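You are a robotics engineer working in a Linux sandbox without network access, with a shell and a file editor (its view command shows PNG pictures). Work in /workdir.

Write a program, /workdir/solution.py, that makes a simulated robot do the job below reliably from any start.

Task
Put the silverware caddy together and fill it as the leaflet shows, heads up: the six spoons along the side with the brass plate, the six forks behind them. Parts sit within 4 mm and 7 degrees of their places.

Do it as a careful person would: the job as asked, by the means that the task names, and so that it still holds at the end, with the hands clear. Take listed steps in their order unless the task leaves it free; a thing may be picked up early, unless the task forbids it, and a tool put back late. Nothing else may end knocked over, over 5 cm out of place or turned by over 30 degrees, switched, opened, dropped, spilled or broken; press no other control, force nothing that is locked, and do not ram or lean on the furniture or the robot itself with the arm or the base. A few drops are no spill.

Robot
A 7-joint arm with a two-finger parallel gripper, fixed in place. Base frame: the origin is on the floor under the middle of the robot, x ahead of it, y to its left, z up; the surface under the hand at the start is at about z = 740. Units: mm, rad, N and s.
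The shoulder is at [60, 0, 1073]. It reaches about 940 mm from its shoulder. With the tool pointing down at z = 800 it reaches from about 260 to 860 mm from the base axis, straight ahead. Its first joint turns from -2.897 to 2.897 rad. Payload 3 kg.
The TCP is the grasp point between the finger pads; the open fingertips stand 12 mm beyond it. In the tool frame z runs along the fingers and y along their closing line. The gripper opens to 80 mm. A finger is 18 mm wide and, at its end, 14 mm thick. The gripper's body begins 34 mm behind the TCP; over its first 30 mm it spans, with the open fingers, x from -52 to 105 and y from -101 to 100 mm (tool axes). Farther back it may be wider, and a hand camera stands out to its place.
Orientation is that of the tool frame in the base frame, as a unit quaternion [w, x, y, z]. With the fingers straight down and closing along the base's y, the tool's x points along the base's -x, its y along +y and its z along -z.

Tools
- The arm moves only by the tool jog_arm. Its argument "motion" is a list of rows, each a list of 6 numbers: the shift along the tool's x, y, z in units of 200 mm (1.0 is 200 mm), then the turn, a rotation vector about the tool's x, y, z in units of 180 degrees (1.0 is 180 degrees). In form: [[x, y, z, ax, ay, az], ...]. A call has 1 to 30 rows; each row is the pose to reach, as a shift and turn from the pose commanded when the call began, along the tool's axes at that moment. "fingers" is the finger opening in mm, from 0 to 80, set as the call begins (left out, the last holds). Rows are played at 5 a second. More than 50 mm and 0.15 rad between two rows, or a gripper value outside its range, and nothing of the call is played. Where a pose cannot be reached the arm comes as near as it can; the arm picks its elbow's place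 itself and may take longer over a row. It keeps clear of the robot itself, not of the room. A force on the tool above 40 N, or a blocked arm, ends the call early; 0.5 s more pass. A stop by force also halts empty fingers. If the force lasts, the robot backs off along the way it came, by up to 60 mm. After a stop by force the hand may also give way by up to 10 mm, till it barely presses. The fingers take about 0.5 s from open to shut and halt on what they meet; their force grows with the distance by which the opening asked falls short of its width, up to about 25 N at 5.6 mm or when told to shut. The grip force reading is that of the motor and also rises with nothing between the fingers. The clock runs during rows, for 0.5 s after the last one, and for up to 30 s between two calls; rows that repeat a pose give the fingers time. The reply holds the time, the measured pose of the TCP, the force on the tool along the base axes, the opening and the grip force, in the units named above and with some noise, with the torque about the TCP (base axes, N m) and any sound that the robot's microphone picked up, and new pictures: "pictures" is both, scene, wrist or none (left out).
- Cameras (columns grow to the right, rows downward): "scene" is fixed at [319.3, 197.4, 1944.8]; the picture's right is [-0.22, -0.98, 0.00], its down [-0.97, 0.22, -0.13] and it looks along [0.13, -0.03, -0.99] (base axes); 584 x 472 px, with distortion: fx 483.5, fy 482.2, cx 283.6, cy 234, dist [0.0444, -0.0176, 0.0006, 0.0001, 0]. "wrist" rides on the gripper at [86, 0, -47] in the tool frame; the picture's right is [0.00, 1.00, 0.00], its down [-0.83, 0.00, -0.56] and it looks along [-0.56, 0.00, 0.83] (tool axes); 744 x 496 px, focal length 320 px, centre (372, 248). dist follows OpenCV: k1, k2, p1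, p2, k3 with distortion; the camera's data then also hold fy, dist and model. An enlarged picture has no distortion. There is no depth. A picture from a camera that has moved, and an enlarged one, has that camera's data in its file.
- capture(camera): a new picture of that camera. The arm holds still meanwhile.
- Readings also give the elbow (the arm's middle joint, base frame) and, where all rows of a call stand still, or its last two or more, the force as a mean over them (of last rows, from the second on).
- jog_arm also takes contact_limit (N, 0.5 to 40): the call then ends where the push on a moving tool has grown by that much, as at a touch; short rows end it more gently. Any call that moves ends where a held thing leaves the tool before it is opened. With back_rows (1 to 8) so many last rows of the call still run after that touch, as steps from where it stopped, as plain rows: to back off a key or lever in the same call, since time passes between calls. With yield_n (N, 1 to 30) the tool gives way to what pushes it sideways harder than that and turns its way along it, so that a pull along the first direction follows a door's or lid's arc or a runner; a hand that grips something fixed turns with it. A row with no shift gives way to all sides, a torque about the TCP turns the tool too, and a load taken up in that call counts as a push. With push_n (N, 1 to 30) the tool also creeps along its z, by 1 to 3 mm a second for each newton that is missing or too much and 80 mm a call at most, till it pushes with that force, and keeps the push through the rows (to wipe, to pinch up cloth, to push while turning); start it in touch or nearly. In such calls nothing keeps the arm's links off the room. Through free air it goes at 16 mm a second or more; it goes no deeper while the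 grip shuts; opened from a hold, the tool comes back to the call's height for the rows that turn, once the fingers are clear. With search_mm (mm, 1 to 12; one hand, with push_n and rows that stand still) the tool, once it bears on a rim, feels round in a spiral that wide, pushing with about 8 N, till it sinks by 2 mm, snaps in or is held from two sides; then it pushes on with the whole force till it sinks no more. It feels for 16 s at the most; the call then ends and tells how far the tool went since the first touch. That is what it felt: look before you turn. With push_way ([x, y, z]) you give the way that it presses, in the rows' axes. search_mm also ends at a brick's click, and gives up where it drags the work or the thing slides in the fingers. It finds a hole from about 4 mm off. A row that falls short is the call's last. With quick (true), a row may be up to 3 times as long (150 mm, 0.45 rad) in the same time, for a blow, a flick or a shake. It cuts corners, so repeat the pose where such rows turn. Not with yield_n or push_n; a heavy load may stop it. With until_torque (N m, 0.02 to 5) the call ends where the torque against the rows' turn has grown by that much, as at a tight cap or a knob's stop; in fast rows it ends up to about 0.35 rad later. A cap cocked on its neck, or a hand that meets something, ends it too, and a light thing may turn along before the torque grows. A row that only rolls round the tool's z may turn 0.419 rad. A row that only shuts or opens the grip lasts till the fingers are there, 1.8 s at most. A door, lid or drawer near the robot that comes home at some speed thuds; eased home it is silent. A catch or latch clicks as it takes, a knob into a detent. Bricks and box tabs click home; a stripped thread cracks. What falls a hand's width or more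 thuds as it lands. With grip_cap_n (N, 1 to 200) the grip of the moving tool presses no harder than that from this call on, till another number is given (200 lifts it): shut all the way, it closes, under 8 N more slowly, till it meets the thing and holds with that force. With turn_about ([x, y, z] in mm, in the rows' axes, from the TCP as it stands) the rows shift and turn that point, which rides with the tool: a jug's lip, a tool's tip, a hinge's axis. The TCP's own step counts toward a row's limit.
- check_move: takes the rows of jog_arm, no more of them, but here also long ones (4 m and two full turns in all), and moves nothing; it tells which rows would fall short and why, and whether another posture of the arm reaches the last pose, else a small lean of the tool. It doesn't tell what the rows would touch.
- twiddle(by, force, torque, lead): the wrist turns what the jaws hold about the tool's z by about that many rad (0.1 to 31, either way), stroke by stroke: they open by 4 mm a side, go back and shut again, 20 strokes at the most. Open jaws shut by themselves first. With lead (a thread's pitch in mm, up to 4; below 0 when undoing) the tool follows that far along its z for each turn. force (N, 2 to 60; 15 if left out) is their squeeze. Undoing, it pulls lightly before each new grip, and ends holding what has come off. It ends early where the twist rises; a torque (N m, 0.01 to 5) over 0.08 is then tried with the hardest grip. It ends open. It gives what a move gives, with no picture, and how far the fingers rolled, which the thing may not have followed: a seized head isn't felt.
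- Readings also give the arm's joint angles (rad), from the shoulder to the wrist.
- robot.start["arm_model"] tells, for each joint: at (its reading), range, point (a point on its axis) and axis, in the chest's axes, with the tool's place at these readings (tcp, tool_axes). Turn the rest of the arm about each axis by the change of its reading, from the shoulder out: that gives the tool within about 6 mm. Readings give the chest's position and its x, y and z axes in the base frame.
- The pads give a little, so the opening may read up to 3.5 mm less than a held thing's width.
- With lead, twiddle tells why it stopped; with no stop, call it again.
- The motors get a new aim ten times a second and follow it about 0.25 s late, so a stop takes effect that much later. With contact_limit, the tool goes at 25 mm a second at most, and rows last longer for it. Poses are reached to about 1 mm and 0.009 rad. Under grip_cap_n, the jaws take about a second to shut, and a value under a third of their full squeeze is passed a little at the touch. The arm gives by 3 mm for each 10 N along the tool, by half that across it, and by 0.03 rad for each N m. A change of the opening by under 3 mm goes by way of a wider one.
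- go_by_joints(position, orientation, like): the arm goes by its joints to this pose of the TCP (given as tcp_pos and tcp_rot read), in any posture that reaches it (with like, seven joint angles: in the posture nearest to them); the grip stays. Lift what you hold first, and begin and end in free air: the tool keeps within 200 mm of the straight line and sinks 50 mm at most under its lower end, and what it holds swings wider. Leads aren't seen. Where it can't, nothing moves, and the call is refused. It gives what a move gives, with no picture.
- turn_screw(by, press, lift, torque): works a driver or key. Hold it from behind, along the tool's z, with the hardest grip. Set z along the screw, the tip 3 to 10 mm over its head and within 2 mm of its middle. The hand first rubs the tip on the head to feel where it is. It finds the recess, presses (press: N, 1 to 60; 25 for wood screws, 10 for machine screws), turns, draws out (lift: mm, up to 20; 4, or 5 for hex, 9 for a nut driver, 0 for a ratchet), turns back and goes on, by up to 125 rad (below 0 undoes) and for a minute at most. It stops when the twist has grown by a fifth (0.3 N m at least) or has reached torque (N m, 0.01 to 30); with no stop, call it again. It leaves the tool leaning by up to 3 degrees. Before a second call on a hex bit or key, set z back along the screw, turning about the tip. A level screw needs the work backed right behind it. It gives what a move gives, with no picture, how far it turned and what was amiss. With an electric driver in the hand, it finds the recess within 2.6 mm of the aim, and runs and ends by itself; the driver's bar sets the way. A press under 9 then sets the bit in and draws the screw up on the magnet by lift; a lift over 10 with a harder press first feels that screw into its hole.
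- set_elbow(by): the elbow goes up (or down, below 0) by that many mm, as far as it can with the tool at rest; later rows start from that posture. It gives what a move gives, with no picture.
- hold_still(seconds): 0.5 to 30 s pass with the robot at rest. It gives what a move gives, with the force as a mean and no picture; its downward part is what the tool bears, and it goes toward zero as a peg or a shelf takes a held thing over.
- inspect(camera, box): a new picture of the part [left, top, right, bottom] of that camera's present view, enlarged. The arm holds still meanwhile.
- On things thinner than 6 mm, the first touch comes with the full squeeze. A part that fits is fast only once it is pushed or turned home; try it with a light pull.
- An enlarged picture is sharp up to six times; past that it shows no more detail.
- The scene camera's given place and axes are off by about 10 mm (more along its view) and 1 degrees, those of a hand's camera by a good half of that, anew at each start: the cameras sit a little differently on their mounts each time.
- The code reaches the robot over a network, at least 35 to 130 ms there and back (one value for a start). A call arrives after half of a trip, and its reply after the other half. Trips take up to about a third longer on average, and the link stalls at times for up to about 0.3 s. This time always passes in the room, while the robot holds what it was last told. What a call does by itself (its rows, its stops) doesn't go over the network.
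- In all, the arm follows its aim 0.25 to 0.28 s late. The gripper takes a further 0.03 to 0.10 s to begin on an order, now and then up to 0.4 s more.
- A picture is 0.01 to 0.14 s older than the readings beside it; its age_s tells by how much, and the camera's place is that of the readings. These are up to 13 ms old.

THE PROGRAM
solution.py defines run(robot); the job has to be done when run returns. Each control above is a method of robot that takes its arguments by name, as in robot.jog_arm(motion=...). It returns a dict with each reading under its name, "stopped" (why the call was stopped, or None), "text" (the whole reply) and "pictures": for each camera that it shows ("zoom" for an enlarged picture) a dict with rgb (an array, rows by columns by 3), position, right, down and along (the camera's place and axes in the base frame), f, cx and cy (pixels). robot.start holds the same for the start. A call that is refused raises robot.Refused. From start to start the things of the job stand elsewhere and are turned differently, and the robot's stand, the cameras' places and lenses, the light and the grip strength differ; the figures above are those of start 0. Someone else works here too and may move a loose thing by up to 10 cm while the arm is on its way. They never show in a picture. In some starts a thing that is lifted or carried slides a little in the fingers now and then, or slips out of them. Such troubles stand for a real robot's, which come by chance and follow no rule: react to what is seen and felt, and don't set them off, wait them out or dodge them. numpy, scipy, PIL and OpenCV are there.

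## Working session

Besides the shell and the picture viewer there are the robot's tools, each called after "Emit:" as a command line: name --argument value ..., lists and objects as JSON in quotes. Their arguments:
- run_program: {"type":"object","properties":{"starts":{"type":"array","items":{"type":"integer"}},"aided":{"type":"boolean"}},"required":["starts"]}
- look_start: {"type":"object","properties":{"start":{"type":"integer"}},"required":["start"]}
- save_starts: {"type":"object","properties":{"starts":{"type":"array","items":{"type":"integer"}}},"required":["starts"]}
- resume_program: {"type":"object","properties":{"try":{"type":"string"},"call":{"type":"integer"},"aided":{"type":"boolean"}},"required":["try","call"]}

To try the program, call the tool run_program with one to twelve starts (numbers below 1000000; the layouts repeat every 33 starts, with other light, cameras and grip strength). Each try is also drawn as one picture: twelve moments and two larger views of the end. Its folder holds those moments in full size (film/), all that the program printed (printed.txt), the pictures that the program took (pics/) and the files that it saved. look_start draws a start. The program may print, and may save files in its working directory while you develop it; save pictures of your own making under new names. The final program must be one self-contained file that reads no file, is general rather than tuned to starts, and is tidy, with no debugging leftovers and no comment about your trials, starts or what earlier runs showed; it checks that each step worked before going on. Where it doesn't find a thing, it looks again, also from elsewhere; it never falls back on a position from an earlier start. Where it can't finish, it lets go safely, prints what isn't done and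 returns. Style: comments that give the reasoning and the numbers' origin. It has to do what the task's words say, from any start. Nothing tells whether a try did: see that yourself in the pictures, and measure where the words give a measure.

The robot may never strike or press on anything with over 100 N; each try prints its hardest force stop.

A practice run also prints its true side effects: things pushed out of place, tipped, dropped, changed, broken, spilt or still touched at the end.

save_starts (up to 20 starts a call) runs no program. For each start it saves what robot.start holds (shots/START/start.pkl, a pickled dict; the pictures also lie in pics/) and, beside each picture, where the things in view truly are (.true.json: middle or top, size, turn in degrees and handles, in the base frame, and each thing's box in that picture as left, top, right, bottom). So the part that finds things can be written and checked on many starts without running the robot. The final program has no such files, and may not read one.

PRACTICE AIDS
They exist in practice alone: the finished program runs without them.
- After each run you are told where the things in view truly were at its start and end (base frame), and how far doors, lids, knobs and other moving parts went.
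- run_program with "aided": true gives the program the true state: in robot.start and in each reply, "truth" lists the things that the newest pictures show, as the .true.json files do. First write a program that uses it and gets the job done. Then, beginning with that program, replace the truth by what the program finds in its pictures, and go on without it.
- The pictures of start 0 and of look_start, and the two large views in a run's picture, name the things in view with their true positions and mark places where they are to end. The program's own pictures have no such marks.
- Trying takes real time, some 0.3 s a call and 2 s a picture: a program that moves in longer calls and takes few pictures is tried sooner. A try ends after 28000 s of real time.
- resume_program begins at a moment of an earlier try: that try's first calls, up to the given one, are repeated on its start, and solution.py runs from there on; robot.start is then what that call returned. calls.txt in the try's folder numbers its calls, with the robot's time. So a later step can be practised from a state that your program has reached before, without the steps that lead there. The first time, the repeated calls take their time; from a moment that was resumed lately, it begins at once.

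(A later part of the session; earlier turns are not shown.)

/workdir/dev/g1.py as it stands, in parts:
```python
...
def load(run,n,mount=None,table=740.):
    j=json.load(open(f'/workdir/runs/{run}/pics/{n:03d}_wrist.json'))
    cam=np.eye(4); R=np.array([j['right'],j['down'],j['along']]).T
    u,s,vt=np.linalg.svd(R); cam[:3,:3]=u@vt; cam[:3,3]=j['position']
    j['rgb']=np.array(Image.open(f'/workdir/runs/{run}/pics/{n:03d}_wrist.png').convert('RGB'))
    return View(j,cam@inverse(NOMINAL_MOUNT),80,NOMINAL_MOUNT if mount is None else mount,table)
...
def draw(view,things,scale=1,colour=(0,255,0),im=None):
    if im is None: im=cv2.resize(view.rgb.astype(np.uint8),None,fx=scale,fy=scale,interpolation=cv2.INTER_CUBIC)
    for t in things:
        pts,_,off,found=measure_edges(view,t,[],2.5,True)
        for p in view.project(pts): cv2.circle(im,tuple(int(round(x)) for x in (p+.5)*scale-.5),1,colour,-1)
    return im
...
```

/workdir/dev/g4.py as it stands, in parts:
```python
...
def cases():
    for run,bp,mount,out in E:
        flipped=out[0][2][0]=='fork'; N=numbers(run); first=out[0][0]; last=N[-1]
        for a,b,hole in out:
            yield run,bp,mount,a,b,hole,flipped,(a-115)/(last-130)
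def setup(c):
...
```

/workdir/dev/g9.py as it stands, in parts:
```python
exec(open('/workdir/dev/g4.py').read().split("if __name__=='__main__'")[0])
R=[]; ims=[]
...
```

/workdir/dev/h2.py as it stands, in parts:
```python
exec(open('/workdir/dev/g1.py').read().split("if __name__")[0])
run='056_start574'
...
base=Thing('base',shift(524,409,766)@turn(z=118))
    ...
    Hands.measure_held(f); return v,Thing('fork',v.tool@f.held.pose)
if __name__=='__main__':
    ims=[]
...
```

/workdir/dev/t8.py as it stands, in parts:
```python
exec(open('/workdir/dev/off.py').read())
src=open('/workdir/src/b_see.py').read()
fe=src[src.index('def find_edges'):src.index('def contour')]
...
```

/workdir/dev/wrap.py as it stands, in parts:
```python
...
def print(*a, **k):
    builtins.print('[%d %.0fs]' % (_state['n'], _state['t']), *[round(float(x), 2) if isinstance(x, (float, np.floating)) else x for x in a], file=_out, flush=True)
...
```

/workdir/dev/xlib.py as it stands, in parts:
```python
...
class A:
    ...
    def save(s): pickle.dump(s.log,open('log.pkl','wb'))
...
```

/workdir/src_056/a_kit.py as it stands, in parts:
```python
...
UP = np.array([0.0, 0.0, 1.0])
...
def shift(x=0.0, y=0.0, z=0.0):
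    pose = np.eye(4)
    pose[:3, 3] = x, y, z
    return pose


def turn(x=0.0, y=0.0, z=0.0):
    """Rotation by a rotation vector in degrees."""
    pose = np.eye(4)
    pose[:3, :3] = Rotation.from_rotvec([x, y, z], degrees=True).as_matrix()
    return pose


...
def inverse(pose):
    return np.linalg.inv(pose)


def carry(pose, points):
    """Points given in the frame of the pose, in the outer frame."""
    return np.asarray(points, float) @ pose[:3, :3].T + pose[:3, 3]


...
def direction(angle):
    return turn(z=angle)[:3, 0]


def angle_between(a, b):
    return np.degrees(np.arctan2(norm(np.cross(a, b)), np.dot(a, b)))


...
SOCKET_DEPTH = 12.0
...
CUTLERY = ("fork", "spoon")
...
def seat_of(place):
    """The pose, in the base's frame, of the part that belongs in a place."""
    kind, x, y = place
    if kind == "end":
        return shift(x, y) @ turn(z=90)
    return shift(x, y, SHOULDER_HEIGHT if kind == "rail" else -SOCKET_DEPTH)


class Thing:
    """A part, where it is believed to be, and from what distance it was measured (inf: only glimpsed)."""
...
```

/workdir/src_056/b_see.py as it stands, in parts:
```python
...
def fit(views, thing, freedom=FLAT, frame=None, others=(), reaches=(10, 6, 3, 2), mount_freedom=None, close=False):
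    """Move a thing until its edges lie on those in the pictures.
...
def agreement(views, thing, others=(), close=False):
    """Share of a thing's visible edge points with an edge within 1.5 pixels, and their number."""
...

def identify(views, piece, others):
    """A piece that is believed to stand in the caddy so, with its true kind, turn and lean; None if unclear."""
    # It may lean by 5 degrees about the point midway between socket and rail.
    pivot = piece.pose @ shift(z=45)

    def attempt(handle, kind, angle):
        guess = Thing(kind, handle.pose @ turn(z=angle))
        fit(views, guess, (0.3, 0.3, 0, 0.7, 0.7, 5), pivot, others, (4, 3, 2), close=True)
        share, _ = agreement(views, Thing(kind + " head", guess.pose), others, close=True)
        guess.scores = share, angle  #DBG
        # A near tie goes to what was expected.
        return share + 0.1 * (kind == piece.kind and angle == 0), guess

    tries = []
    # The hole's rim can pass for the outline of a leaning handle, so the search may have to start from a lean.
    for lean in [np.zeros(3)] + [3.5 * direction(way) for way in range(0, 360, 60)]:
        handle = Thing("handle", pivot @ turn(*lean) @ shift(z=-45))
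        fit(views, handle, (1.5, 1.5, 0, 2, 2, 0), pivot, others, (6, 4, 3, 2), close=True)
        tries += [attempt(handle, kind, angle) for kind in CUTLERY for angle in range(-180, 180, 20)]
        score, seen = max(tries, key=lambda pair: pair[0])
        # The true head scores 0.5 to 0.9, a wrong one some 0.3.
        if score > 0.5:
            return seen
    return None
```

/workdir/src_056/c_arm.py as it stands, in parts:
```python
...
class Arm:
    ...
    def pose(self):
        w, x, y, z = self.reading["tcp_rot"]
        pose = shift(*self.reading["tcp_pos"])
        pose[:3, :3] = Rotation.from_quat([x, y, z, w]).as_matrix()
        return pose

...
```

View /workdir/dev/m.png

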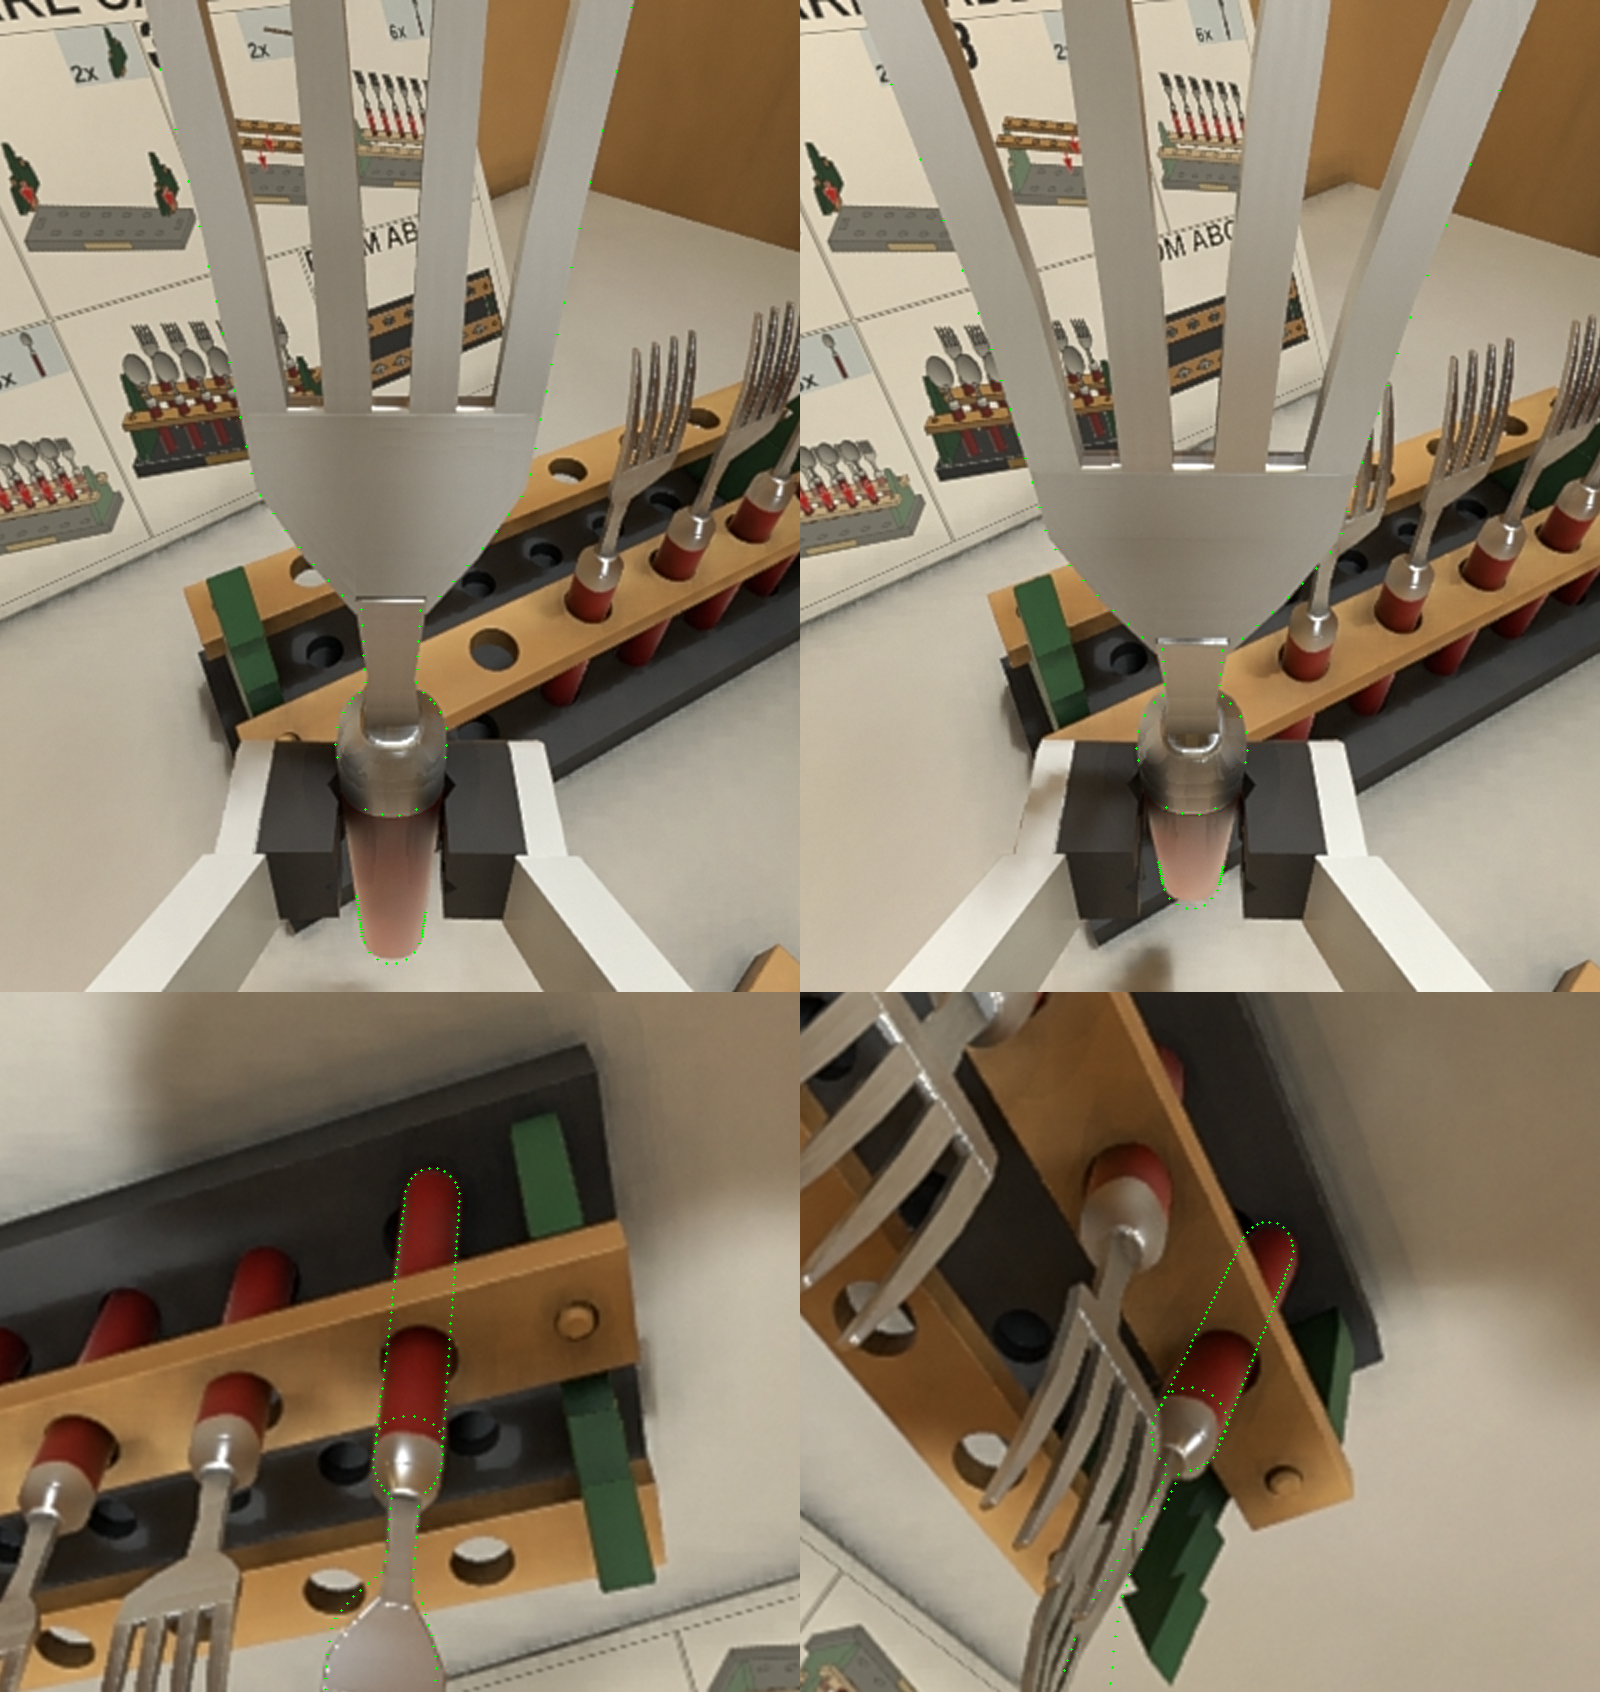

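```bash
cd /workdir && awk '{printf "%s:%s(%.1f)%s ", $1,$2,$2-p,($4=="jog_arm"?"":$4); p=$2}' runs/056_start574/calls.txt | tr ' ' '\n' | sed -n 228,292p | tr '\n' ' '; echo; for n in 257 297 309 310 ; do python3 -c "
import json;j=json.load(open('runs/056_start574/pics/${n}_wrist.json'));print($n,{k:v for k,v in j.items() if k in('time','position','age_s')})"; done; ls runs/056_start574/pics | grep json | tr '\n' ' ' | cut -c1000-2200; cat dev/wrap.py dev/main.py dev/xlib.py dev/x12.py; ls runs | tail -40 | tr '\n' ' '
```

```text
228:609.2(3.4) 229:610.6(1.4) 230:613.8(3.2) 231:619.0(5.2) 232:620.1(1.1) 233:621.1(1.0) 234:621.9(0.8) 235:622.7(0.8) 236:623.5(0.8) 237:624.3(0.8) 238:630.2(5.9) 239:631.6(1.4) 240:633.0(1.4) 241:637.0(4.0) 242:641.9(4.9) 243:649.4(7.5) 244:650.7(1.3) 245:651.4(0.7) 246:653.2(1.8) 247:654.6(1.4) 248:655.8(1.2) 249:662.5(6.7) 250:663.3(0.8) 251:668.0(4.7) 252:669.0(1.0) 253:669.8(0.8) 254:670.6(0.8) 255:671.4(0.8) 256:674.6(3.2) 257:683.2(8.6) 258:685.2(2.0) 259:686.4(1.2) 260:693.3(6.9) 261:695.5(2.2) 262:698.6(3.1) 263:718.1(19.5) 264:719.5(1.4) 265:720.3(0.8) 266:723.7(3.4) 267:725.5(1.8) 268:726.9(1.4) 269:730.1(3.2) 270:738.0(7.9) 271:742.8(4.8) 272:743.8(1.0) 273:744.5(0.7) 274:745.4(0.9) 275:746.1(0.7) 276:749.4(3.3) 277:755.3(5.9) 278:757.0(1.7) 279:759.1(2.1) 280:763.7(4.6) 281:764.7(1.0) 282:769.3(4.6) 283:786.5(17.2) 284:788.4(1.9) 285:790.5(2.1) 286:795.1(4.6) 287:796.1(1.0) 288:796.9(0.8) 289:797.7(0.8) 290:802.3(4.6) 291:819.4(17.1) 292:821.4(2.0) 
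257 {'position': [331.1, 485.2, 1035.3], 'age_s': 0.02}
297 {'position': [334.3, 489.4, 1034.3], 'age_s': 0.014}
309 {'position': [330.5, 464.9, 1036.4], 'age_s': 0.033}
310 {'position': [447.4, 374.2, 1036.0], 'age_s': 0.042}
.json 297_wrist.json 309_wrist.json 310_wrist.json 319_wrist.json 328_wrist.json 335_wrist.json 345_wrist.json 357_wrist.json 358_wrist.json 360_wrist.json 361_wrist.json 362_wrist.json 368_wrist.json 369_wrist.json 370_wrist.json 371_wrist.json 372_wrist.json 373_wrist.json 375_wrist.json 376_wrist.json 378_wrist.json 380_wrist.json 394_wrist.json 395_wrist.json 396_wrist.json 397_wrist.json 398_wrist.json 399_wrist.json 400_wrist.json 401_wrist.json 412_wrist.json 424_wrist.json 425_wrist.json 432_wrist.json 433_wrist.json 434_wrist.json 435_wrist.json 436_wrist.json 437_wrist.json 438_wrist.json 439_wrist.json 440_wrist.json 441_wrist.json 442_wrist.json 448_wrist.json 449_wrist.json 451_wrist.json 452_wrist.json 453_wrist.json 454_wrist.json 455_wrist.json 456_wrist.json 457_wrist.json 463_wrist.json 464_wrist.json 465_wrist.json 466_wrist.json 467_wrist.json 468_wrist.json 469_wrist.json 470_wrist.json 472_wrist.json 473_wrist.json 474_wrist.json 480_wrist.json 481_wrist.json 482_wrist.json 483_wrist.json 484_wrist.json 485_wrist.json 486_wrist.json 487_wrist.json 488_wrist.json 489_wrist.json 493_wrist.json 


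# ======== dev wrapper ========
import pickle, builtins, os, traceback, time as _time
np.set_printoptions(precision=2, suppress=True, linewidth=200)
_out = open('out.txt', 'w'); _state = {'n': 0, 't': 0}
def print(*a, **k):
    builtins.print('[%d %.0fs]' % (_state['n'], _state['t']), *[round(float(x), 2) if isinstance(x, (float, np.floating)) else x for x in a], file=_out, flush=True)
class Proxy:
    def __init__(s, robot): s._r = robot; s.start = robot.start; s.Refused = robot.Refused; s.log = open('calls.log', 'w'); s.truth = None
    def __getattr__(s, name):
        f = getattr(s._r, name)
        def call(**kw):
            job = _state.get('job'); spy = job is not None and _state.get('spy') and job.held and name == 'jog_arm' and 'fingers' not in kw and len(kw['motion']) > 2
            if spy: kw['pictures'] = 'wrist'
            r = f(**kw); _state['n'] += 1; _state['t'] = r.get('time', _state['t'])
            if 'truth' in r: s.truth = r['truth']
            builtins.print(_state['n'], name, len(kw.get('motion', [])), {k: v for k, v in kw.items() if k != 'motion'}, '->', r.get('time'), r.get('tcp_pos'), r.get('tcp_rot'), 'F', r.get('mean force', r.get('contact_force')), 'T', r.get('torque'), 'w', r.get('width'), r.get('grip_force'), 'J', np.degrees(r.get('joint angles', [])).round(), (r.get('stopped') or '')[:70], {k: v for k, v in r.items() if k not in _KNOWN} or '', file=s.log, flush=True)
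            if spy and 'truth' in r:
                w, x, y, z = r['tcp_rot']; T = shift(*r['tcp_pos']); T[:3, :3] = Rotation.from_quat([x, y, z, w]).as_matrix(); t = Thing(job.held.kind, T @ job.held.pose)
                L = sorted(truth_near(s, t.kind, t.middle, 300), key=lambda e: norm(e[1] - t.middle))
                if L: print('   spy', t.kind, 'off', (T[:3, :3].T @ (L[0][1] - t.middle)).round(0), 'tilt', L[0][3], round(angle_between(t.pose[:3, 2], UP)), 'yaw', L[0][2], round(heading(t.pose[:3, 0])), 'w', r['width'])
            return r
        return call
_KNOWN={'stopped','text','time','tcp_pos','tcp_rot','contact_force','mean force','torque','width','grip_force','joint angles','elbow',"joints allow a turn about the tool's z of",'chest position','chest axes','pictures','truth'}
_view = Bench.last_view
def _logged_view(self):
    v = _view(self); picture = self.arm.reading['pictures']['wrist']
    os.makedirs('views', exist_ok=True)
    pickle.dump(dict(picture={k: picture[k] for k in ('f', 'cx', 'cy')}, png=cv2.imencode('.png', np.asarray(picture['rgb'])[..., ::-1])[1], tool=v.tool, opening=self.arm.opening, mount=self.mount, table=self.table, ncaddy=len(self.caddy()),
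                     things=[(t.kind, t.pose) for t in self.things()], load=[(t.kind, t.pose) for t in ([Thing(self.held.kind, self.arm.pose @ self.held.pose)] if self.held else [])], truth=self.arm.robot.truth), open('views/%04d.pkl' % _state['n'], 'wb'))
    return v
Bench.last_view = _logged_view
def _pack(x):
    if isinstance(x, Thing): return ('THING', dict(x.__dict__))
    if isinstance(x, list): return [_pack(y) for y in x]
    return x
def _unpack(x):
    if isinstance(x, tuple) and x and isinstance(x[0], str) and x[0] == 'THING':
        t = Thing.__new__(Thing); t.__dict__.update(x[1]); return t
    if isinstance(x, list): return [_unpack(y) for y in x]
    return x
def checkpoint(job):
    os.makedirs('state', exist_ok=True)
    d = {k: _pack(v) for k, v in job.__dict__.items() if k != 'arm'}
    pickle.dump((d, job.arm.aim, job.arm.shoulder, _state['n'], job.arm.robot.start['pictures']['wrist']), open('state/%04d.pkl' % _state['n'], 'wb')); print('checkpoint')
def restore(cls, robot, path):
    d, aim, shoulder, n, pic = pickle.load(open(path, 'rb'))
    robot.start = dict(robot.start); robot.start.setdefault('arm_model', {'point': [0, [60, 0, 0]]}); robot.start['pictures'] = {'wrist': pic}
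    job = cls(robot); job.__dict__.update({k: _unpack(v) for k, v in d.items()}); job.arm.aim = aim; job.arm.shoulder = shoulder; _state['n'] = n
    return job
def truth_near(robot, name, point, radius=120):
    t = robot.truth or []; t = t['things'] if isinstance(t, dict) else t
    return [(x['name'].split()[-1], x['centre'], x['yaw'], x['tilt']) for x in t if name in x['name'] and norm(np.array(x['centre']) - point) < radius]
def _trouble(self):
    try:
        self.arm.play([self.arm.aim], picture=True); self.last_view()
        k = self.held.kind if self.held else self.to_do()[0][0]
        print('   truth', truth_near(self.arm.robot, k, self.arm.pose[:3, 3], 250), 'tcp', self.arm.pose[:3, 3])
    except Exception: print(traceback.format_exc())
def _fitted(self):
    t = self.caddy()[-1]
    print('FITTED', self.fitted[-1], truth_near(self.arm.robot, t.kind, t.middle, 25), t.middle, heading(self.base.pose[:3, 0]), 'real %.0f cpu %.0f' % (_time.time() - _t0, _time.process_time()))
Job.debug_trouble = _trouble; Job.debug_fitted = _fitted
_run = run; _Job = Job
def run(robot):
    global _t0, Job; _t0 = _time.time()
    robot = Proxy(robot); b = _Job(robot); _state.update(job=b, spy='truth' in robot.start); Job = lambda r: b
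    try:
        _run(robot)
        builtins.print('left:', b.to_do(), 't', _state['t'])
    except Exception: print(traceback.format_exc()); builtins.print('EXC')
import numpy as np, pickle, time
from scipy.spatial.transform import Rotation as Rot
np.set_printoptions(precision=2,suppress=True,linewidth=160)
def pose(r):
    w,x,y,z=r['tcp_rot']; return np.array(r['tcp_pos'],float), Rot.from_quat([x,y,z,w]).as_matrix()
def down(yaw,pitch=0):
    # yaw: direction in which camera looks; pitch>0: fingers lean toward that direction
    R0=np.array([[-1,0,0],[0,1,0],[0,0,-1.]])
    return Rot.from_euler('z',yaw,degrees=True).as_matrix()@Rot.from_euler('y',-pitch,degrees=True).as_matrix()@R0
class A:
    def __init__(s,robot): s.r=robot; s.last=robot.start; s.log=[robot.start]; s.v=True
    def rec(s,r,tag=''):
        s.log.append(r)
        if 'tcp_pos' in r:
            s.last=r
            if s.v: print(len(s.log)-1,tag,'t',r['time'],r['tcp_pos'],r['tcp_rot'],'F',r.get('mean force',r['contact_force']),'T',r['torque'],'w',r['width'],'g',r['grip_force'],r['stopped'] or '',[k for k in r if k not in KNOWN] or '', r.get('sound',''))
        return r
    def go(s,p,R=None,step=40,hold=2,**kw):
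        p0,R0=pose(s.last)
        if R is None: R=R0
        d=R0.T@(np.array(p)-p0); rv=Rot.from_matrix(R0.T@R).as_rotvec()
        n=int(max(np.linalg.norm(d)/step,np.linalg.norm(rv)/0.12))+1
        rows=[list(d*k/n/200)+list(rv*k/n/np.pi) for k in range(1,n+1)]
        rows+= [rows[-1]]*hold
        return s.rec(s.r.jog_arm(motion=rows[:30],**kw),'go %s'%np.round(p,1))
    def fine(s,p,R,n=2,**kw):
        for i in range(n): s.go(p,R,**(kw if i==n-1 else {}))
    def grip(s,w,n=3,**kw):
        return s.rec(s.r.jog_arm(motion=[[0]*6]*n,fingers=w,**kw),'grip %s %s'%(w,kw))
    def look(s,cam='wrist'): return s.rec(s.r.jog_arm(motion=[[0]*6],pictures=cam),'look')
    def zoom(s,cam,box): return s.rec(s.r.inspect(camera=cam,box=[int(b) for b in box]))
    def truth(s,name,near,rad=150):
        for t in s.log[-1].get('truth',{}).get('things',[]) if isinstance(s.log[-1].get('truth'),dict) else s.log[-1].get('truth',[]):
            if name in t['name'] and np.linalg.norm(np.array(t['centre'])-near)<rad: print('   truth',{k:v for k,v in t.items() if k!='box'})
    def save(s): pickle.dump(s.log,open('log.pkl','wb'))
KNOWN={'stopped','text','time','tcp_pos','tcp_rot','contact_force','mean force','torque','width','grip_force','joint angles','elbow',"joints allow a turn about the tool's z of",'chest position','chest axes','pictures','truth'}
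def path(a,pts,Rs=None,hold=2,**kw):
    p0,R0=pose(a.last); rows=[]
    for i,p in enumerate(pts):
        rv=Rot.from_matrix(R0.T@Rs[i]).as_rotvec() if Rs is not None else np.zeros(3)
        rows.append(list(R0.T@(np.array(p)-p0)/200)+list(rv/np.pi))
    rows+=[rows[-1]]*hold
    return a.rec(a.r.jog_arm(motion=rows,**kw),'path %s'%np.round(pts[-1],1))
_run = run; _Job = Job
def run(robot):
    """test only: the whole job, with the true place of each piece that was stood up in the log"""
    global _t0, Job; _t0 = _time.time()
    robot = Proxy(robot); b = _Job(robot); _state.update(job=b, spy=False); Job = lambda r: b
    examine = b.examine_staged
    def examine_staged():
        t = examine(); print('STAGED', t.kind, heading(b.staged[1][:3, 0]), heading(t.pose[:3, 0]), [(np.array(c) - t.middle, y, k) for _, c, y, k in truth_near(robot, t.kind, t.middle, 35)]); return t
    b.examine_staged = examine_staged
    try:
        _run(robot)
    except Exception: print(traceback.format_exc()); builtins.print('EXC')
051_start343 051_start350 051_start353 051_start362 051_start376 051_start383 051_start395 052_start374 052_start386 052_start409 052_start416 052_start449 053_start386 054_start495 054_start497 054_start500 054_start502 054_start504 054_start506 054_start508 054_start511 054_start515 054_start518 054_start527 055_start518 055_start539 055_start548 055_start551 056_start562 056_start564 056_start565 056_start567 056_start569 056_start571 056_start573 056_start574 056_start577 056_start581 056_start584 056_start593 
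```

```bash
cd /workdir && cat runs/0[345]*/out.txt | grep -c "stop \(fork\|spoon\)"; grep -B6 -A3 "] search" runs/0[345]*/out.txt | grep -E "held (fork|spoon)|stop (fork|spoon)|search|Trouble" | grep -B1 -A2 "stop" | cut -c6-190 | tail -90; grep -h "] identify" runs/05[0-5]*/out.txt | awk '{print $NF}' | sort -n | tail -12 | tr '\n' ' '; cat dev/main2.py
```

```text
1023
045_start284/out.txt-[420 1440s] held spoon 2 0.87 [ 0.59  0.27 -1.97] [-0.32 -1.12 -0.17] [ 0.47  0.58 -3.75]
045_start284/out.txt-[423 1444s] stop spoon 2.98 [-0.32 -0.48 74.89] [-0.02, 0.01, 0.0]
045_start284/out.txt:[424 1452s] search [-0.42 -0.48  1.69]
045_start284/out.txt-[453 1572s] held fork 2 0.8 [ 0.78  0.43 -1.92] [ 0.53 -0.96 -0.05] [ 0.67  0.45 -3.43]
045_start284/out.txt-[457 1578s] stop fork 3.78 [ 0.51 -0.34 74.48] [-0.05, 0.03, 0.0]
045_start284/out.txt:[458 1585s] search [ 0.61 -1.34  1.48]
045_start285/out.txt-[87 247s] held fork 2 0.78 [ 1.19  0.12 -0.06] [-0.46 -0.44  0.55] [ 1.01 -0.52 -0.73]
045_start285/out.txt-[91 257s] stop fork 5.63 [ 0.33  0.81 11.34] [-0.05, 0.05, 0.0]
045_start285/out.txt:[92 260s] search [0.83 0.61 1.64]
045_start285/out.txt-[154 439s] held fork 9 0.73 [ 1.83  0.12 -0.99] [-0.33 -0.91 -0.  ] [ 1.74  0.16 -2.42]
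045_start285/out.txt-[157 449s] stop fork 4.37 [ 0.36 -0.37 11.86] [0.0, 0.02, 0.02]
045_start285/out.txt:[158 452s] search [ 0.56 -0.17  2.16]
045_start285/out.txt-[184 535s] held fork 2 0.79 [ 2.23  0.14 -1.19] [-0.63 -1.07  0.55] [ 2.1  -0.64 -2.86]
045_start285/out.txt-[191 547s] stop fork 5.74 [-0.11 -0.26 11.46] [-0.03, 0.03, 0.01]
045_start285/out.txt:[192 565s] search [-0.71 -1.06  0.76]
045_start285/out.txt-[230 689s] held fork 2 0.73 [ 1.8   0.09 -1.01] [-0.96 -0.83  0.18] [ 1.72 -0.1  -2.3 ]
045_start285/out.txt-[234 694s] stop fork 5.39 [-0.13 -0.16 75.28] [-0.01, 0.01, -0.02]
045_start285/out.txt:[235 702s] search [-0.63  0.24  2.08]
045_start285/out.txt-[277 811s] held fork 2 0.74 [ 2.09  0.21 -1.34] [-0.12 -0.89  0.07] [ 1.99  0.11 -2.74]
045_start285/out.txt-[280 815s] stop fork 5.08 [-0.3   0.15 75.77] [-0.03, 0.0, -0.01]
045_start285/out.txt:[281 822s] search [ 0.2  -0.45  2.37]
045_start285/out.txt-[307 910s] held spoon 2 0.79 [ 2.39  0.15 -0.83] [-0.51 -0.47 -0.06] [ 2.19  0.45 -1.56]
045_start285/out.txt-[310 918s] stop spoon 6.39 [-0.16  0.38 11.6 ] [-0.05, 0.06, -0.01]
045_start285/out.txt:[311 936s] search [-0.36 -0.52  0.9 ]
045_start285/out.txt-[377 1127s] held spoon 2 0.8 [ 2.22  0.18 -1.05] [ 0.13 -0.49  0.32] [ 2.01 -0.36 -1.8 ]
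045_start285/out.txt-[382 1137s] stop spoon 5.85 [ 0.6   0.86 12.26] [-0.07, 0.06, -0.05]
045_start285/out.txt:[383 1155s] search [ 0.1  -1.84  0.86]
045_start285/out.txt-[411 1247s] held spoon 2 0.82 [ 2.3   0.18 -0.94] [-0.28 -0.28  0.22] [ 2.18 -0.03 -1.37]
045_start285/out.txt-[417 1258s] stop spoon 6.11 [ 0.5   0.43 11.8 ] [0.01, 0.02, 0.03]
045_start285/out.txt:[418 1276s] search [-0.6  -0.27  0.7 ]
045_start285/out.txt-[447 1375s] held spoon 2 0.76 [ 2.18  0.16 -1.15] [-0.81 -0.68  0.31] [ 1.9   0.01 -2.18]
045_start285/out.txt-[451 1385s] stop spoon 6.26 [ 0.95  0.31 12.49] [-0.03, 0.01, 0.0]
045_start285/out.txt:[452 1388s] search [-0.55  0.71  2.69]
045_start285/out.txt-[482 1487s] held spoon 2 0.76 [ 2.42  0.28 -1.46] [ 0.48 -1.66  0.  ] [ 2.26  0.23 -4.07]
045_start285/out.txt-[488 1494s] stop spoon 4.95 [ 0.46  0.23 76.82] [0.0, 0.01, 0.0]
045_start285/out.txt:[489 1501s] search [-0.04 -0.87  2.62]
048_start13/out.txt:[75 229s] search [-0.87  0.97 -0.8 ]

051_start341/out.txt-[194 571s] held fork 2 0.73 [ 1.19  0.52 -0.34] [-0.   -0.54  0.17] [ 0.97  0.26 -1.15]
051_start341/out.txt-[201 582s] stop fork 5.92 [ 1.28  0.35 10.43] [-0.06, 0.03, 0.01]
051_start341/out.txt:[202 586s] search [1.48 0.85 1.23]
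051_start343/out.txt-[425 1128s] held spoon 2 0.92 [-0.28 -0.22 -0.01] [-0.22  0.05  0.22] [-0.25 -0.52  0.09]
051_start343/out.txt-[428 1137s] stop spoon 4.61 [ 0.85  0.87 10.76] [-0.04, 0.04, -0.02]
051_start343/out.txt:[429 1139s] search [1.35 0.47 1.16]
051_start350/out.txt:[58 169s] search [ 1.09  0.57 -0.3 ]
051_start353/out.txt-[295 737s] held fork 2 0.8 [-0.05  0.22 -0.59] [ 0.79 -0.86 -0.3 ] [-0.14  0.6  -1.93]
051_start353/out.txt-[298 741s] stop fork 3.18 [ 0.39  0.6  73.77] [-0.01, 0.02, 0.0]
051_start353/out.txt:[299 748s] search [0.09 1.1  0.97]
051_start362/out.txt-[88 225s] held fork 2 0.73 [-0.54 -0.02 -0.05] [-0.3  -0.75 -0.14] [-0.85  0.32 -1.21]
051_start362/out.txt-[95 232s] stop fork 3.02 [ 0.45  0.   73.46] [-0.01, 0.02, 0.0]
051_start362/out.txt:[96 255s] search [-0.25  0.9  -1.34]
051_start362/out.txt-[248 680s] held fork 9 0.71 [-0.06  0.01 -0.33] [-0.37 -0.69 -0.13] [-0.33  0.35 -1.38]
051_start362/out.txt-[251 689s] stop fork 4.26 [-0.14  0.35  9.59] [-0.01, -0.01, 0.02]
051_start362/out.txt:[252 707s] search [-0.94  0.45 -0.61]
051_start383/out.txt-[277 770s] held fork 2 0.85 [ 1.3   0.09 -1.1 ] [ 0.1  -1.26  0.32] [ 1.19 -0.42 -3.09]
051_start383/out.txt-[282 780s] stop fork 3.66 [-1.22 -0.29 11.69] [-0.03, -0.03, 0.01]
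051_start383/out.txt:[283 785s] search [ 0.48 -0.89  1.89]
051_start383/out.txt-[434 1214s] held spoon 2 0.87 [1.37 0.08 0.11] [-0.25 -0.78  0.03] [ 0.84  0.19 -1.45]
051_start383/out.txt-[440 1220s] stop spoon 5.91 [ 0.96  1.33 77.53] [-0.02, 0.04, 0.02]
051_start383/out.txt:[441 1228s] search [1.36 1.23 4.03]
051_start395/out.txt-[123 325s] held fork 9 0.68 [ 0.27 -0.26 -0.02] [ 0.23 -0.95 -0.07] [-0.12 -0.26 -1.45]
051_start395/out.txt-[127 335s] stop fork 5.37 [-0.35  0.69 10.22] [-0.02, 0.05, 0.0]
051_start395/out.txt:[128 338s] search [-0.85  1.69  0.92]
051_start395/out.txt-[255 689s] held fork 2 0.78 [-0.09 -0.35  0.16] [-0.42 -0.68 -0.13] [-0.37  0.02 -0.89]
051_start395/out.txt-[260 699s] stop fork 3.37 [ 0.96  0.06 10.7 ] [0.0, -0.04, 0.01]
051_start395/out.txt:[261 716s] search [-0.34  0.26 -0.5 ]
055_start518/out.txt-[122 321s] held fork 9 0.71 [-0.13 -0.1  -0.4 ] [-0.08 -0.39  0.16] [-0.3  -0.31 -0.99]
055_start518/out.txt-[125 330s] stop fork 4.37 [ 0.84 -0.06  9.57] [-0.07, 0.02, 0.02]
055_start518/out.txt:[126 348s] search [ 0.34 -0.56 -1.43]
055_start518/out.txt-[247 685s] held fork 2 0.77 [ 0.39 -0.14 -1.44] [-0.76 -0.94  0.02] [ 0.29 -0.09 -2.9 ]
055_start518/out.txt-[250 689s] stop fork 3.84 [ 0.03 -0.11 75.24] [-0.02, 0.05, 0.0]
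055_start518/out.txt:[251 697s] search [-0.87 -0.11  1.34]
055_start539/out.txt-[210 615s] held fork 2 0.78 [-0.4  -0.19 -0.05] [ 0.22 -0.11 -0.11] [-0.45 -0.12 -0.22]
055_start539/out.txt-[213 623s] stop fork 4.62 [-0.17  0.36 10.19] [0.0, 0.0, -0.02]
055_start539/out.txt:[214 641s] search [-0.07 -0.54  0.29]
055_start539/out.txt-[242 734s] held fork 2 0.79 [-0.45 -0.11 -0.25] [ 0.5  -0.27 -0.  ] [-0.57 -0.32 -0.66]
055_start539/out.txt-[246 743s] stop fork 3.09 [-0.56  0.53 10.27] [0.01, 0.0, 0.03]
055_start539/out.txt:[247 760s] search [-0.56 -0.17 -0.43]
055_start548/out.txt-[92 234s] held fork 9 0.67 [-0.53  0.05  0.17] [0.79 1.31 0.07] [ 0.02 -0.39  2.15]
055_start548/out.txt-[99 241s] stop fork 4.34 [-0.02  0.22 74.16] [-0.03, 0.02, -0.02]
055_start548/out.txt:[100 248s] search [ 0.88 -0.38  0.46]
055_start548/out.txt-[134 339s] held fork 9 0.69 [-0.65  0.03 -0.43] [ 0.77 -0.8  -0.07] [-0.97 -0.17 -1.65]
055_start548/out.txt-[138 349s] stop fork 2.86 [ 0.23 -0.05  9.4 ] [0.0, 0.02, 0.01]
055_start548/out.txt:[139 367s] search [-1.07  0.65 -0.8 ]
055_start548/out.txt-[199 562s] held fork 2 0.75 [-0.43  0.01 -0.51] [ 0.65 -0.56 -0.22] [-0.68  0.07 -1.36]
055_start548/out.txt-[206 569s] stop fork 3.62 [ 0.48  0.12 73.64] [-0.04, 0.01, 0.0]
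055_start548/out.txt:[207 576s] search [1.18 0.42 0.54]
055_start548/out.txt-[271 775s] held fork 57 0.74 [-0.69 -0.11  1.3 ] [-0.16  6.74 -0.02] [ 0.76 -0.04 11.9 ]
055_start548/out.txt-[275 783s] stop fork 2.13 [ 0.09 -0.46 74.82] [0.03, 0.01, 0.01]
055_start548/out.txt:[276 791s] search [ 0.99 -0.96  0.72]
3.7 3.76 3.92 3.94 3.97 4.06 4.07 4.14 4.41 4.77 4.78 4.98 _run = run; _Job = Job
def run(robot):
    global _t0, Job; _t0 = _time.time()
    robot = Proxy(robot); b = _Job(robot); _state.update(job=b, spy='truth' in robot.start); Job = lambda r: b
    full = b.to_do; b.to_do = lambda: [p for p in full() if p[0] not in CUTLERY]
    try:
        _run(robot)
        builtins.print('left:', b.to_do(), 't', _state['t'])
    except Exception: print(traceback.format_exc()); builtins.print('EXC')
```

```bash
cd /workdir && python3 - <<'E'
p='src/b_see.py'; s=open(p).read()
old=s[s.index("def identify(views, piece, others):"):]
new='''def misses_socket(piece):
    """Whether a piece in a rail's hole leans more than the 6 degrees that its socket would allow."""
    return angle_between(piece.pose[:3, 2], UP) > 6.8


def identify(views, piece, others):
    """A piece that is believed to stand in the caddy so, with its true kind, turn and lean; None if unclear."""
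    def attempt(handle, pivot, kind, angle):
        guess = Thing(kind, handle.pose @ turn(z=angle))
        fit(views, guess, (0.3, 0.3, 0, 0.7, 0.7, 5), pivot, others, (4, 3, 2), close=True)
        share, _ = agreement(views, Thing(kind + " head", guess.pose), others, close=True)
        guess.scores = share, angle  #DBG
        # A near tie goes to what was expected.
        return share + 0.1 * (kind == piece.kind and angle == 0), guess

    # In its socket it leans about the point midway between socket and rail.
    # The hole's rim can pass for its outline, so the search may have to start
    # from a lean. Beside its socket it stands higher, and leans about the rail.
    stances = [(0, 45, np.zeros(3))] + [(rise, height, lean * direction(way)) for rise, height, lean in
                                        ((0, 45, 3.5), (SOCKET_DEPTH, 70, 11)) for way in range(0, 360, 60)]
    for rise, height, lean in stances:
        pivot = piece.pose @ shift(z=height)
        handle = Thing("handle", pivot @ turn(*lean) @ shift(z=rise - height))
        share, _ = fit(views, handle, (1.5, 1.5, 0, 2, 2, 0), pivot, others, (6, 4, 3, 2), close=True)
        tries = [attempt(handle, pivot, kind, angle) for kind in CUTLERY for angle in range(-180, 180, 20)]
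        score, seen = max(tries, key=lambda pair: pair[0])
        print("stance", rise, lean, share, score, seen.kind, angle_between(seen.pose[:3, 2], UP))  #DBG
        # The true head scores 0.5 to 0.9, a wrong one some 0.3.
        if score > 0.5 and misses_socket(seen) == (rise > 0):
            return seen
    return None
'''
s=s.replace(old,new); open(p,'w').write(s)
E
time python3 dev/h2.py
cat > dev/h4.py <<'E'
exec(open('/workdir/dev/g4.py').read().split("def one")[0].replace('.split("if __name__")[0])','.split("if __name__")[0])'))
def one(c):
    vs,piece,others=setup(c); out=[]
    for rise,height,l in ((0,45,0),(0,45,3.5),(12,70,11)):
      r=[]
      for way in range(0,360,60 if l else 360):
        pivot = piece.pose @ shift(z=height)
        handle = Thing("handle", pivot @ turn(*l*direction(way)) @ shift(z=rise - height))
        share, _ = fit(vs, handle, (1.5, 1.5, 0, 2, 2, 0), pivot, others, (6, 4, 3, 2), close=True)
        if misses_socket(handle)==(rise>0): r.append((round(share,2),round(angle_between(handle.pose[:3,2],UP),1)))
      out.append(max(r,default=(0,0)))
    return np.ravel(out)
if __name__=='__main__':
    with Pool(2) as P: R=np.array(P.map(one,list(cases())[::2]))
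    print(np.percentile(R,[0,5,25,50,75,95,100],axis=0))
E
time python3 dev/h4.py
```

```text
(np.float64(0.8845346396081175), 2858)
held fork 9 0.7735385902535136 [1.55 0.03 1.79] [-0.16 -0.38 -0.05] [1.39 0.17 1.22]
held fork 57 0.6498976861216248 [-0.19  0.03  3.38] [-0.34  6.25  0.22] [ 2.93 -0.13 12.74]
stance 0 [0. 0. 0.] 0.4636363636363636 0.3356643356643357 spoon 2.0296643362900313
stance 0 [3.5 0.  0. ] 0.42452830188679247 0.3582089552238806 fork 3.190654340053967
stance 0 [1.75 3.03 0.  ] 0.42201834862385323 0.3582089552238806 fork 3.086895027692137
stance 0 [-1.75  3.03  0.  ] 0.5080645161290323 0.5135338345864662 fork 7.795415322252254
stance 0 [-3.5  0.   0. ] 0.6136363636363636 0.5409448818897638 fork 12.957355575317548
stance 0 [-1.75 -3.03  0.  ] 0.4144144144144144 0.39849624060150374 fork 2.9444352611756606
stance 0 [ 1.75 -3.03  0.  ] 0.44954128440366975 0.3533834586466165 fork 2.9422823853223026
stance 12.0 [11.  0.  0.] 0.4473684210526316 0.23529411764705882 spoon 9.190721971602288
stance 12.0 [5.5  9.53 0.  ] 0.34782608695652173 0.26618705035971224 spoon 10.318296096544945
stance 12.0 [-5.5   9.53  0.  ] 0.48031496062992124 0.5015748031496063 fork 17.180769545164797
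fork (np.float64(0.4015748031496063), 0) 17.180769545164797 [[ 19.37  -2.71  14.66]
 [ -1.3   -2.49  81.54]
 [-29.95  -2.19 174.21]]
(np.float64(0.3877551020408163), 196) 20.649908484809934 [[ 26.86 -10.36  17.92]
 [  2.44  -6.76  83.43]
 [-31.4   -1.76 174.19]]
[[ 0.39  0.1   0.63  0.4   0.4   7.1 ]
 [ 0.41  0.2   0.66  0.5   0.42  8.16]
 [ 0.68  0.5   0.7   0.8   0.46  9.55]
 [ 0.72  0.7   0.73  1.3   0.49 10.2 ]
 [ 0.76  1.1   0.78  2.05  0.51 11.1 ]
 [ 0.8   2.32  0.81  4.57  0.54 15.06]
 [ 0.82  3.8   0.83  5.6   0.6  16.4 ]]
real	0m32.905s
user	0m33.002s
sys	0m0.108s

real	0m19.851s
user	0m35.795s
sys	0m0.331s
```

```bash
cd /workdir && cat > dev/h5.py <<'E'
exec(open('/workdir/dev/h2.py').read().rsplit("if __name__",1)[0])
vs=[load(run,n,mount) for n in (309,310)]
piece=Thing('fork',base.pose@seat_of(hole)@turn(z=152))
best=[]
for rise,height,l in ((12,70,11),):
  for way in range(0,360,30):
    pivot = piece.pose @ shift(z=height)
    handle = Thing("handle", pivot @ turn(*l*direction(way)) @ shift(z=rise - height))
    share, _ = fit(vs, handle, (1.5, 1.5, 0, 2, 2, 0), pivot, caddy, (6, 4, 3, 2), close=True)
    print(way,round(share,2),round(angle_between(handle.pose[:3,2],UP),1),carry(inverse(base.pose@seat_of(hole))@handle.pose,[[0,0,0],[0,0,58],[0,0,167]]).ravel()); best.append((share,way,handle))
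h=max(best)[2]
T=[]
for kind in CUTLERY:
  for angle in range(-180,180,20):
    g=Thing(kind,h.pose@turn(z=angle)); fit(vs, g, (0.3, 0.3, 0, 0.7, 0.7, 5), pivot, caddy, (4, 3, 2), close=True)
    T.append((agreement(vs, Thing(kind + " head", g.pose), caddy, close=True)[0],kind,angle,g))
T.sort(key=lambda t:-t[0]); print([t[:3] for t in T[:5]]); g=T[0][3]
Image.fromarray(np.hstack([draw(v,[g],3)[100:1100,700:1500] for v in vs])).save('dev/m.png')
E
python3 dev/h5.py
```

```text
(np.float64(0.8845346396081175), 2858)
0 0.45 10.5 [ -5.46 -10.89  12.95  -1.29  -1.16  69.98   6.57  17.12 177.15]
30 0.37 11.0 [  1.53 -12.23  12.94   1.68  -1.12  69.86   1.96  19.76 176.84]
60 0.35 10.2 [  4.71 -10.82  12.74   2.72  -0.78  69.83  -1.03  18.08 177.12]
90 0.28 12.5 [ 12.83  -6.41  13.29   1.6   -0.83  69.92 -19.51   9.67 176.34]
120 0.48 16.8 [ 18.93  -1.78  14.57   2.18  -2.29  70.09 -29.29  -3.24 174.45]
150 0.85 13.7 [  8.04  11.41  13.66   0.66  -0.23  70.   -13.2  -22.1  175.88]
180 0.84 13.8 [  7.97  11.47  13.67   0.66  -0.24  70.   -13.09 -22.25 175.87]
210 0.84 13.7 [  7.88  11.49  13.66   0.65  -0.24  70.   -12.93 -22.28 175.88]
240 0.26 13.3 [ -9.06  10.83  13.51  -2.21  -0.6   69.96  10.67 -22.08 176.04]
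270 0.24 10.7 [-12.01   4.05  12.91  -2.58  -1.24  69.89  15.15 -11.18 176.98]
300 0.32 11.0 [-13.46  -1.25  13.02  -2.53   0.44  69.96  18.     3.61 176.96]
330 0.29 11.7 [-12.28  -7.92  13.18  -2.29  -1.72  69.98  16.47   9.94 176.71]
[(np.float64(0.5692307692307692), 'fork', 0), (np.float64(0.5655737704918032), 'fork', -20), (np.float64(0.5114503816793893), 'fork', 20), (np.float64(0.49230769230769234), 'fork', -180), (np.float64(0.47580645161290325), 'fork', 160)]
```

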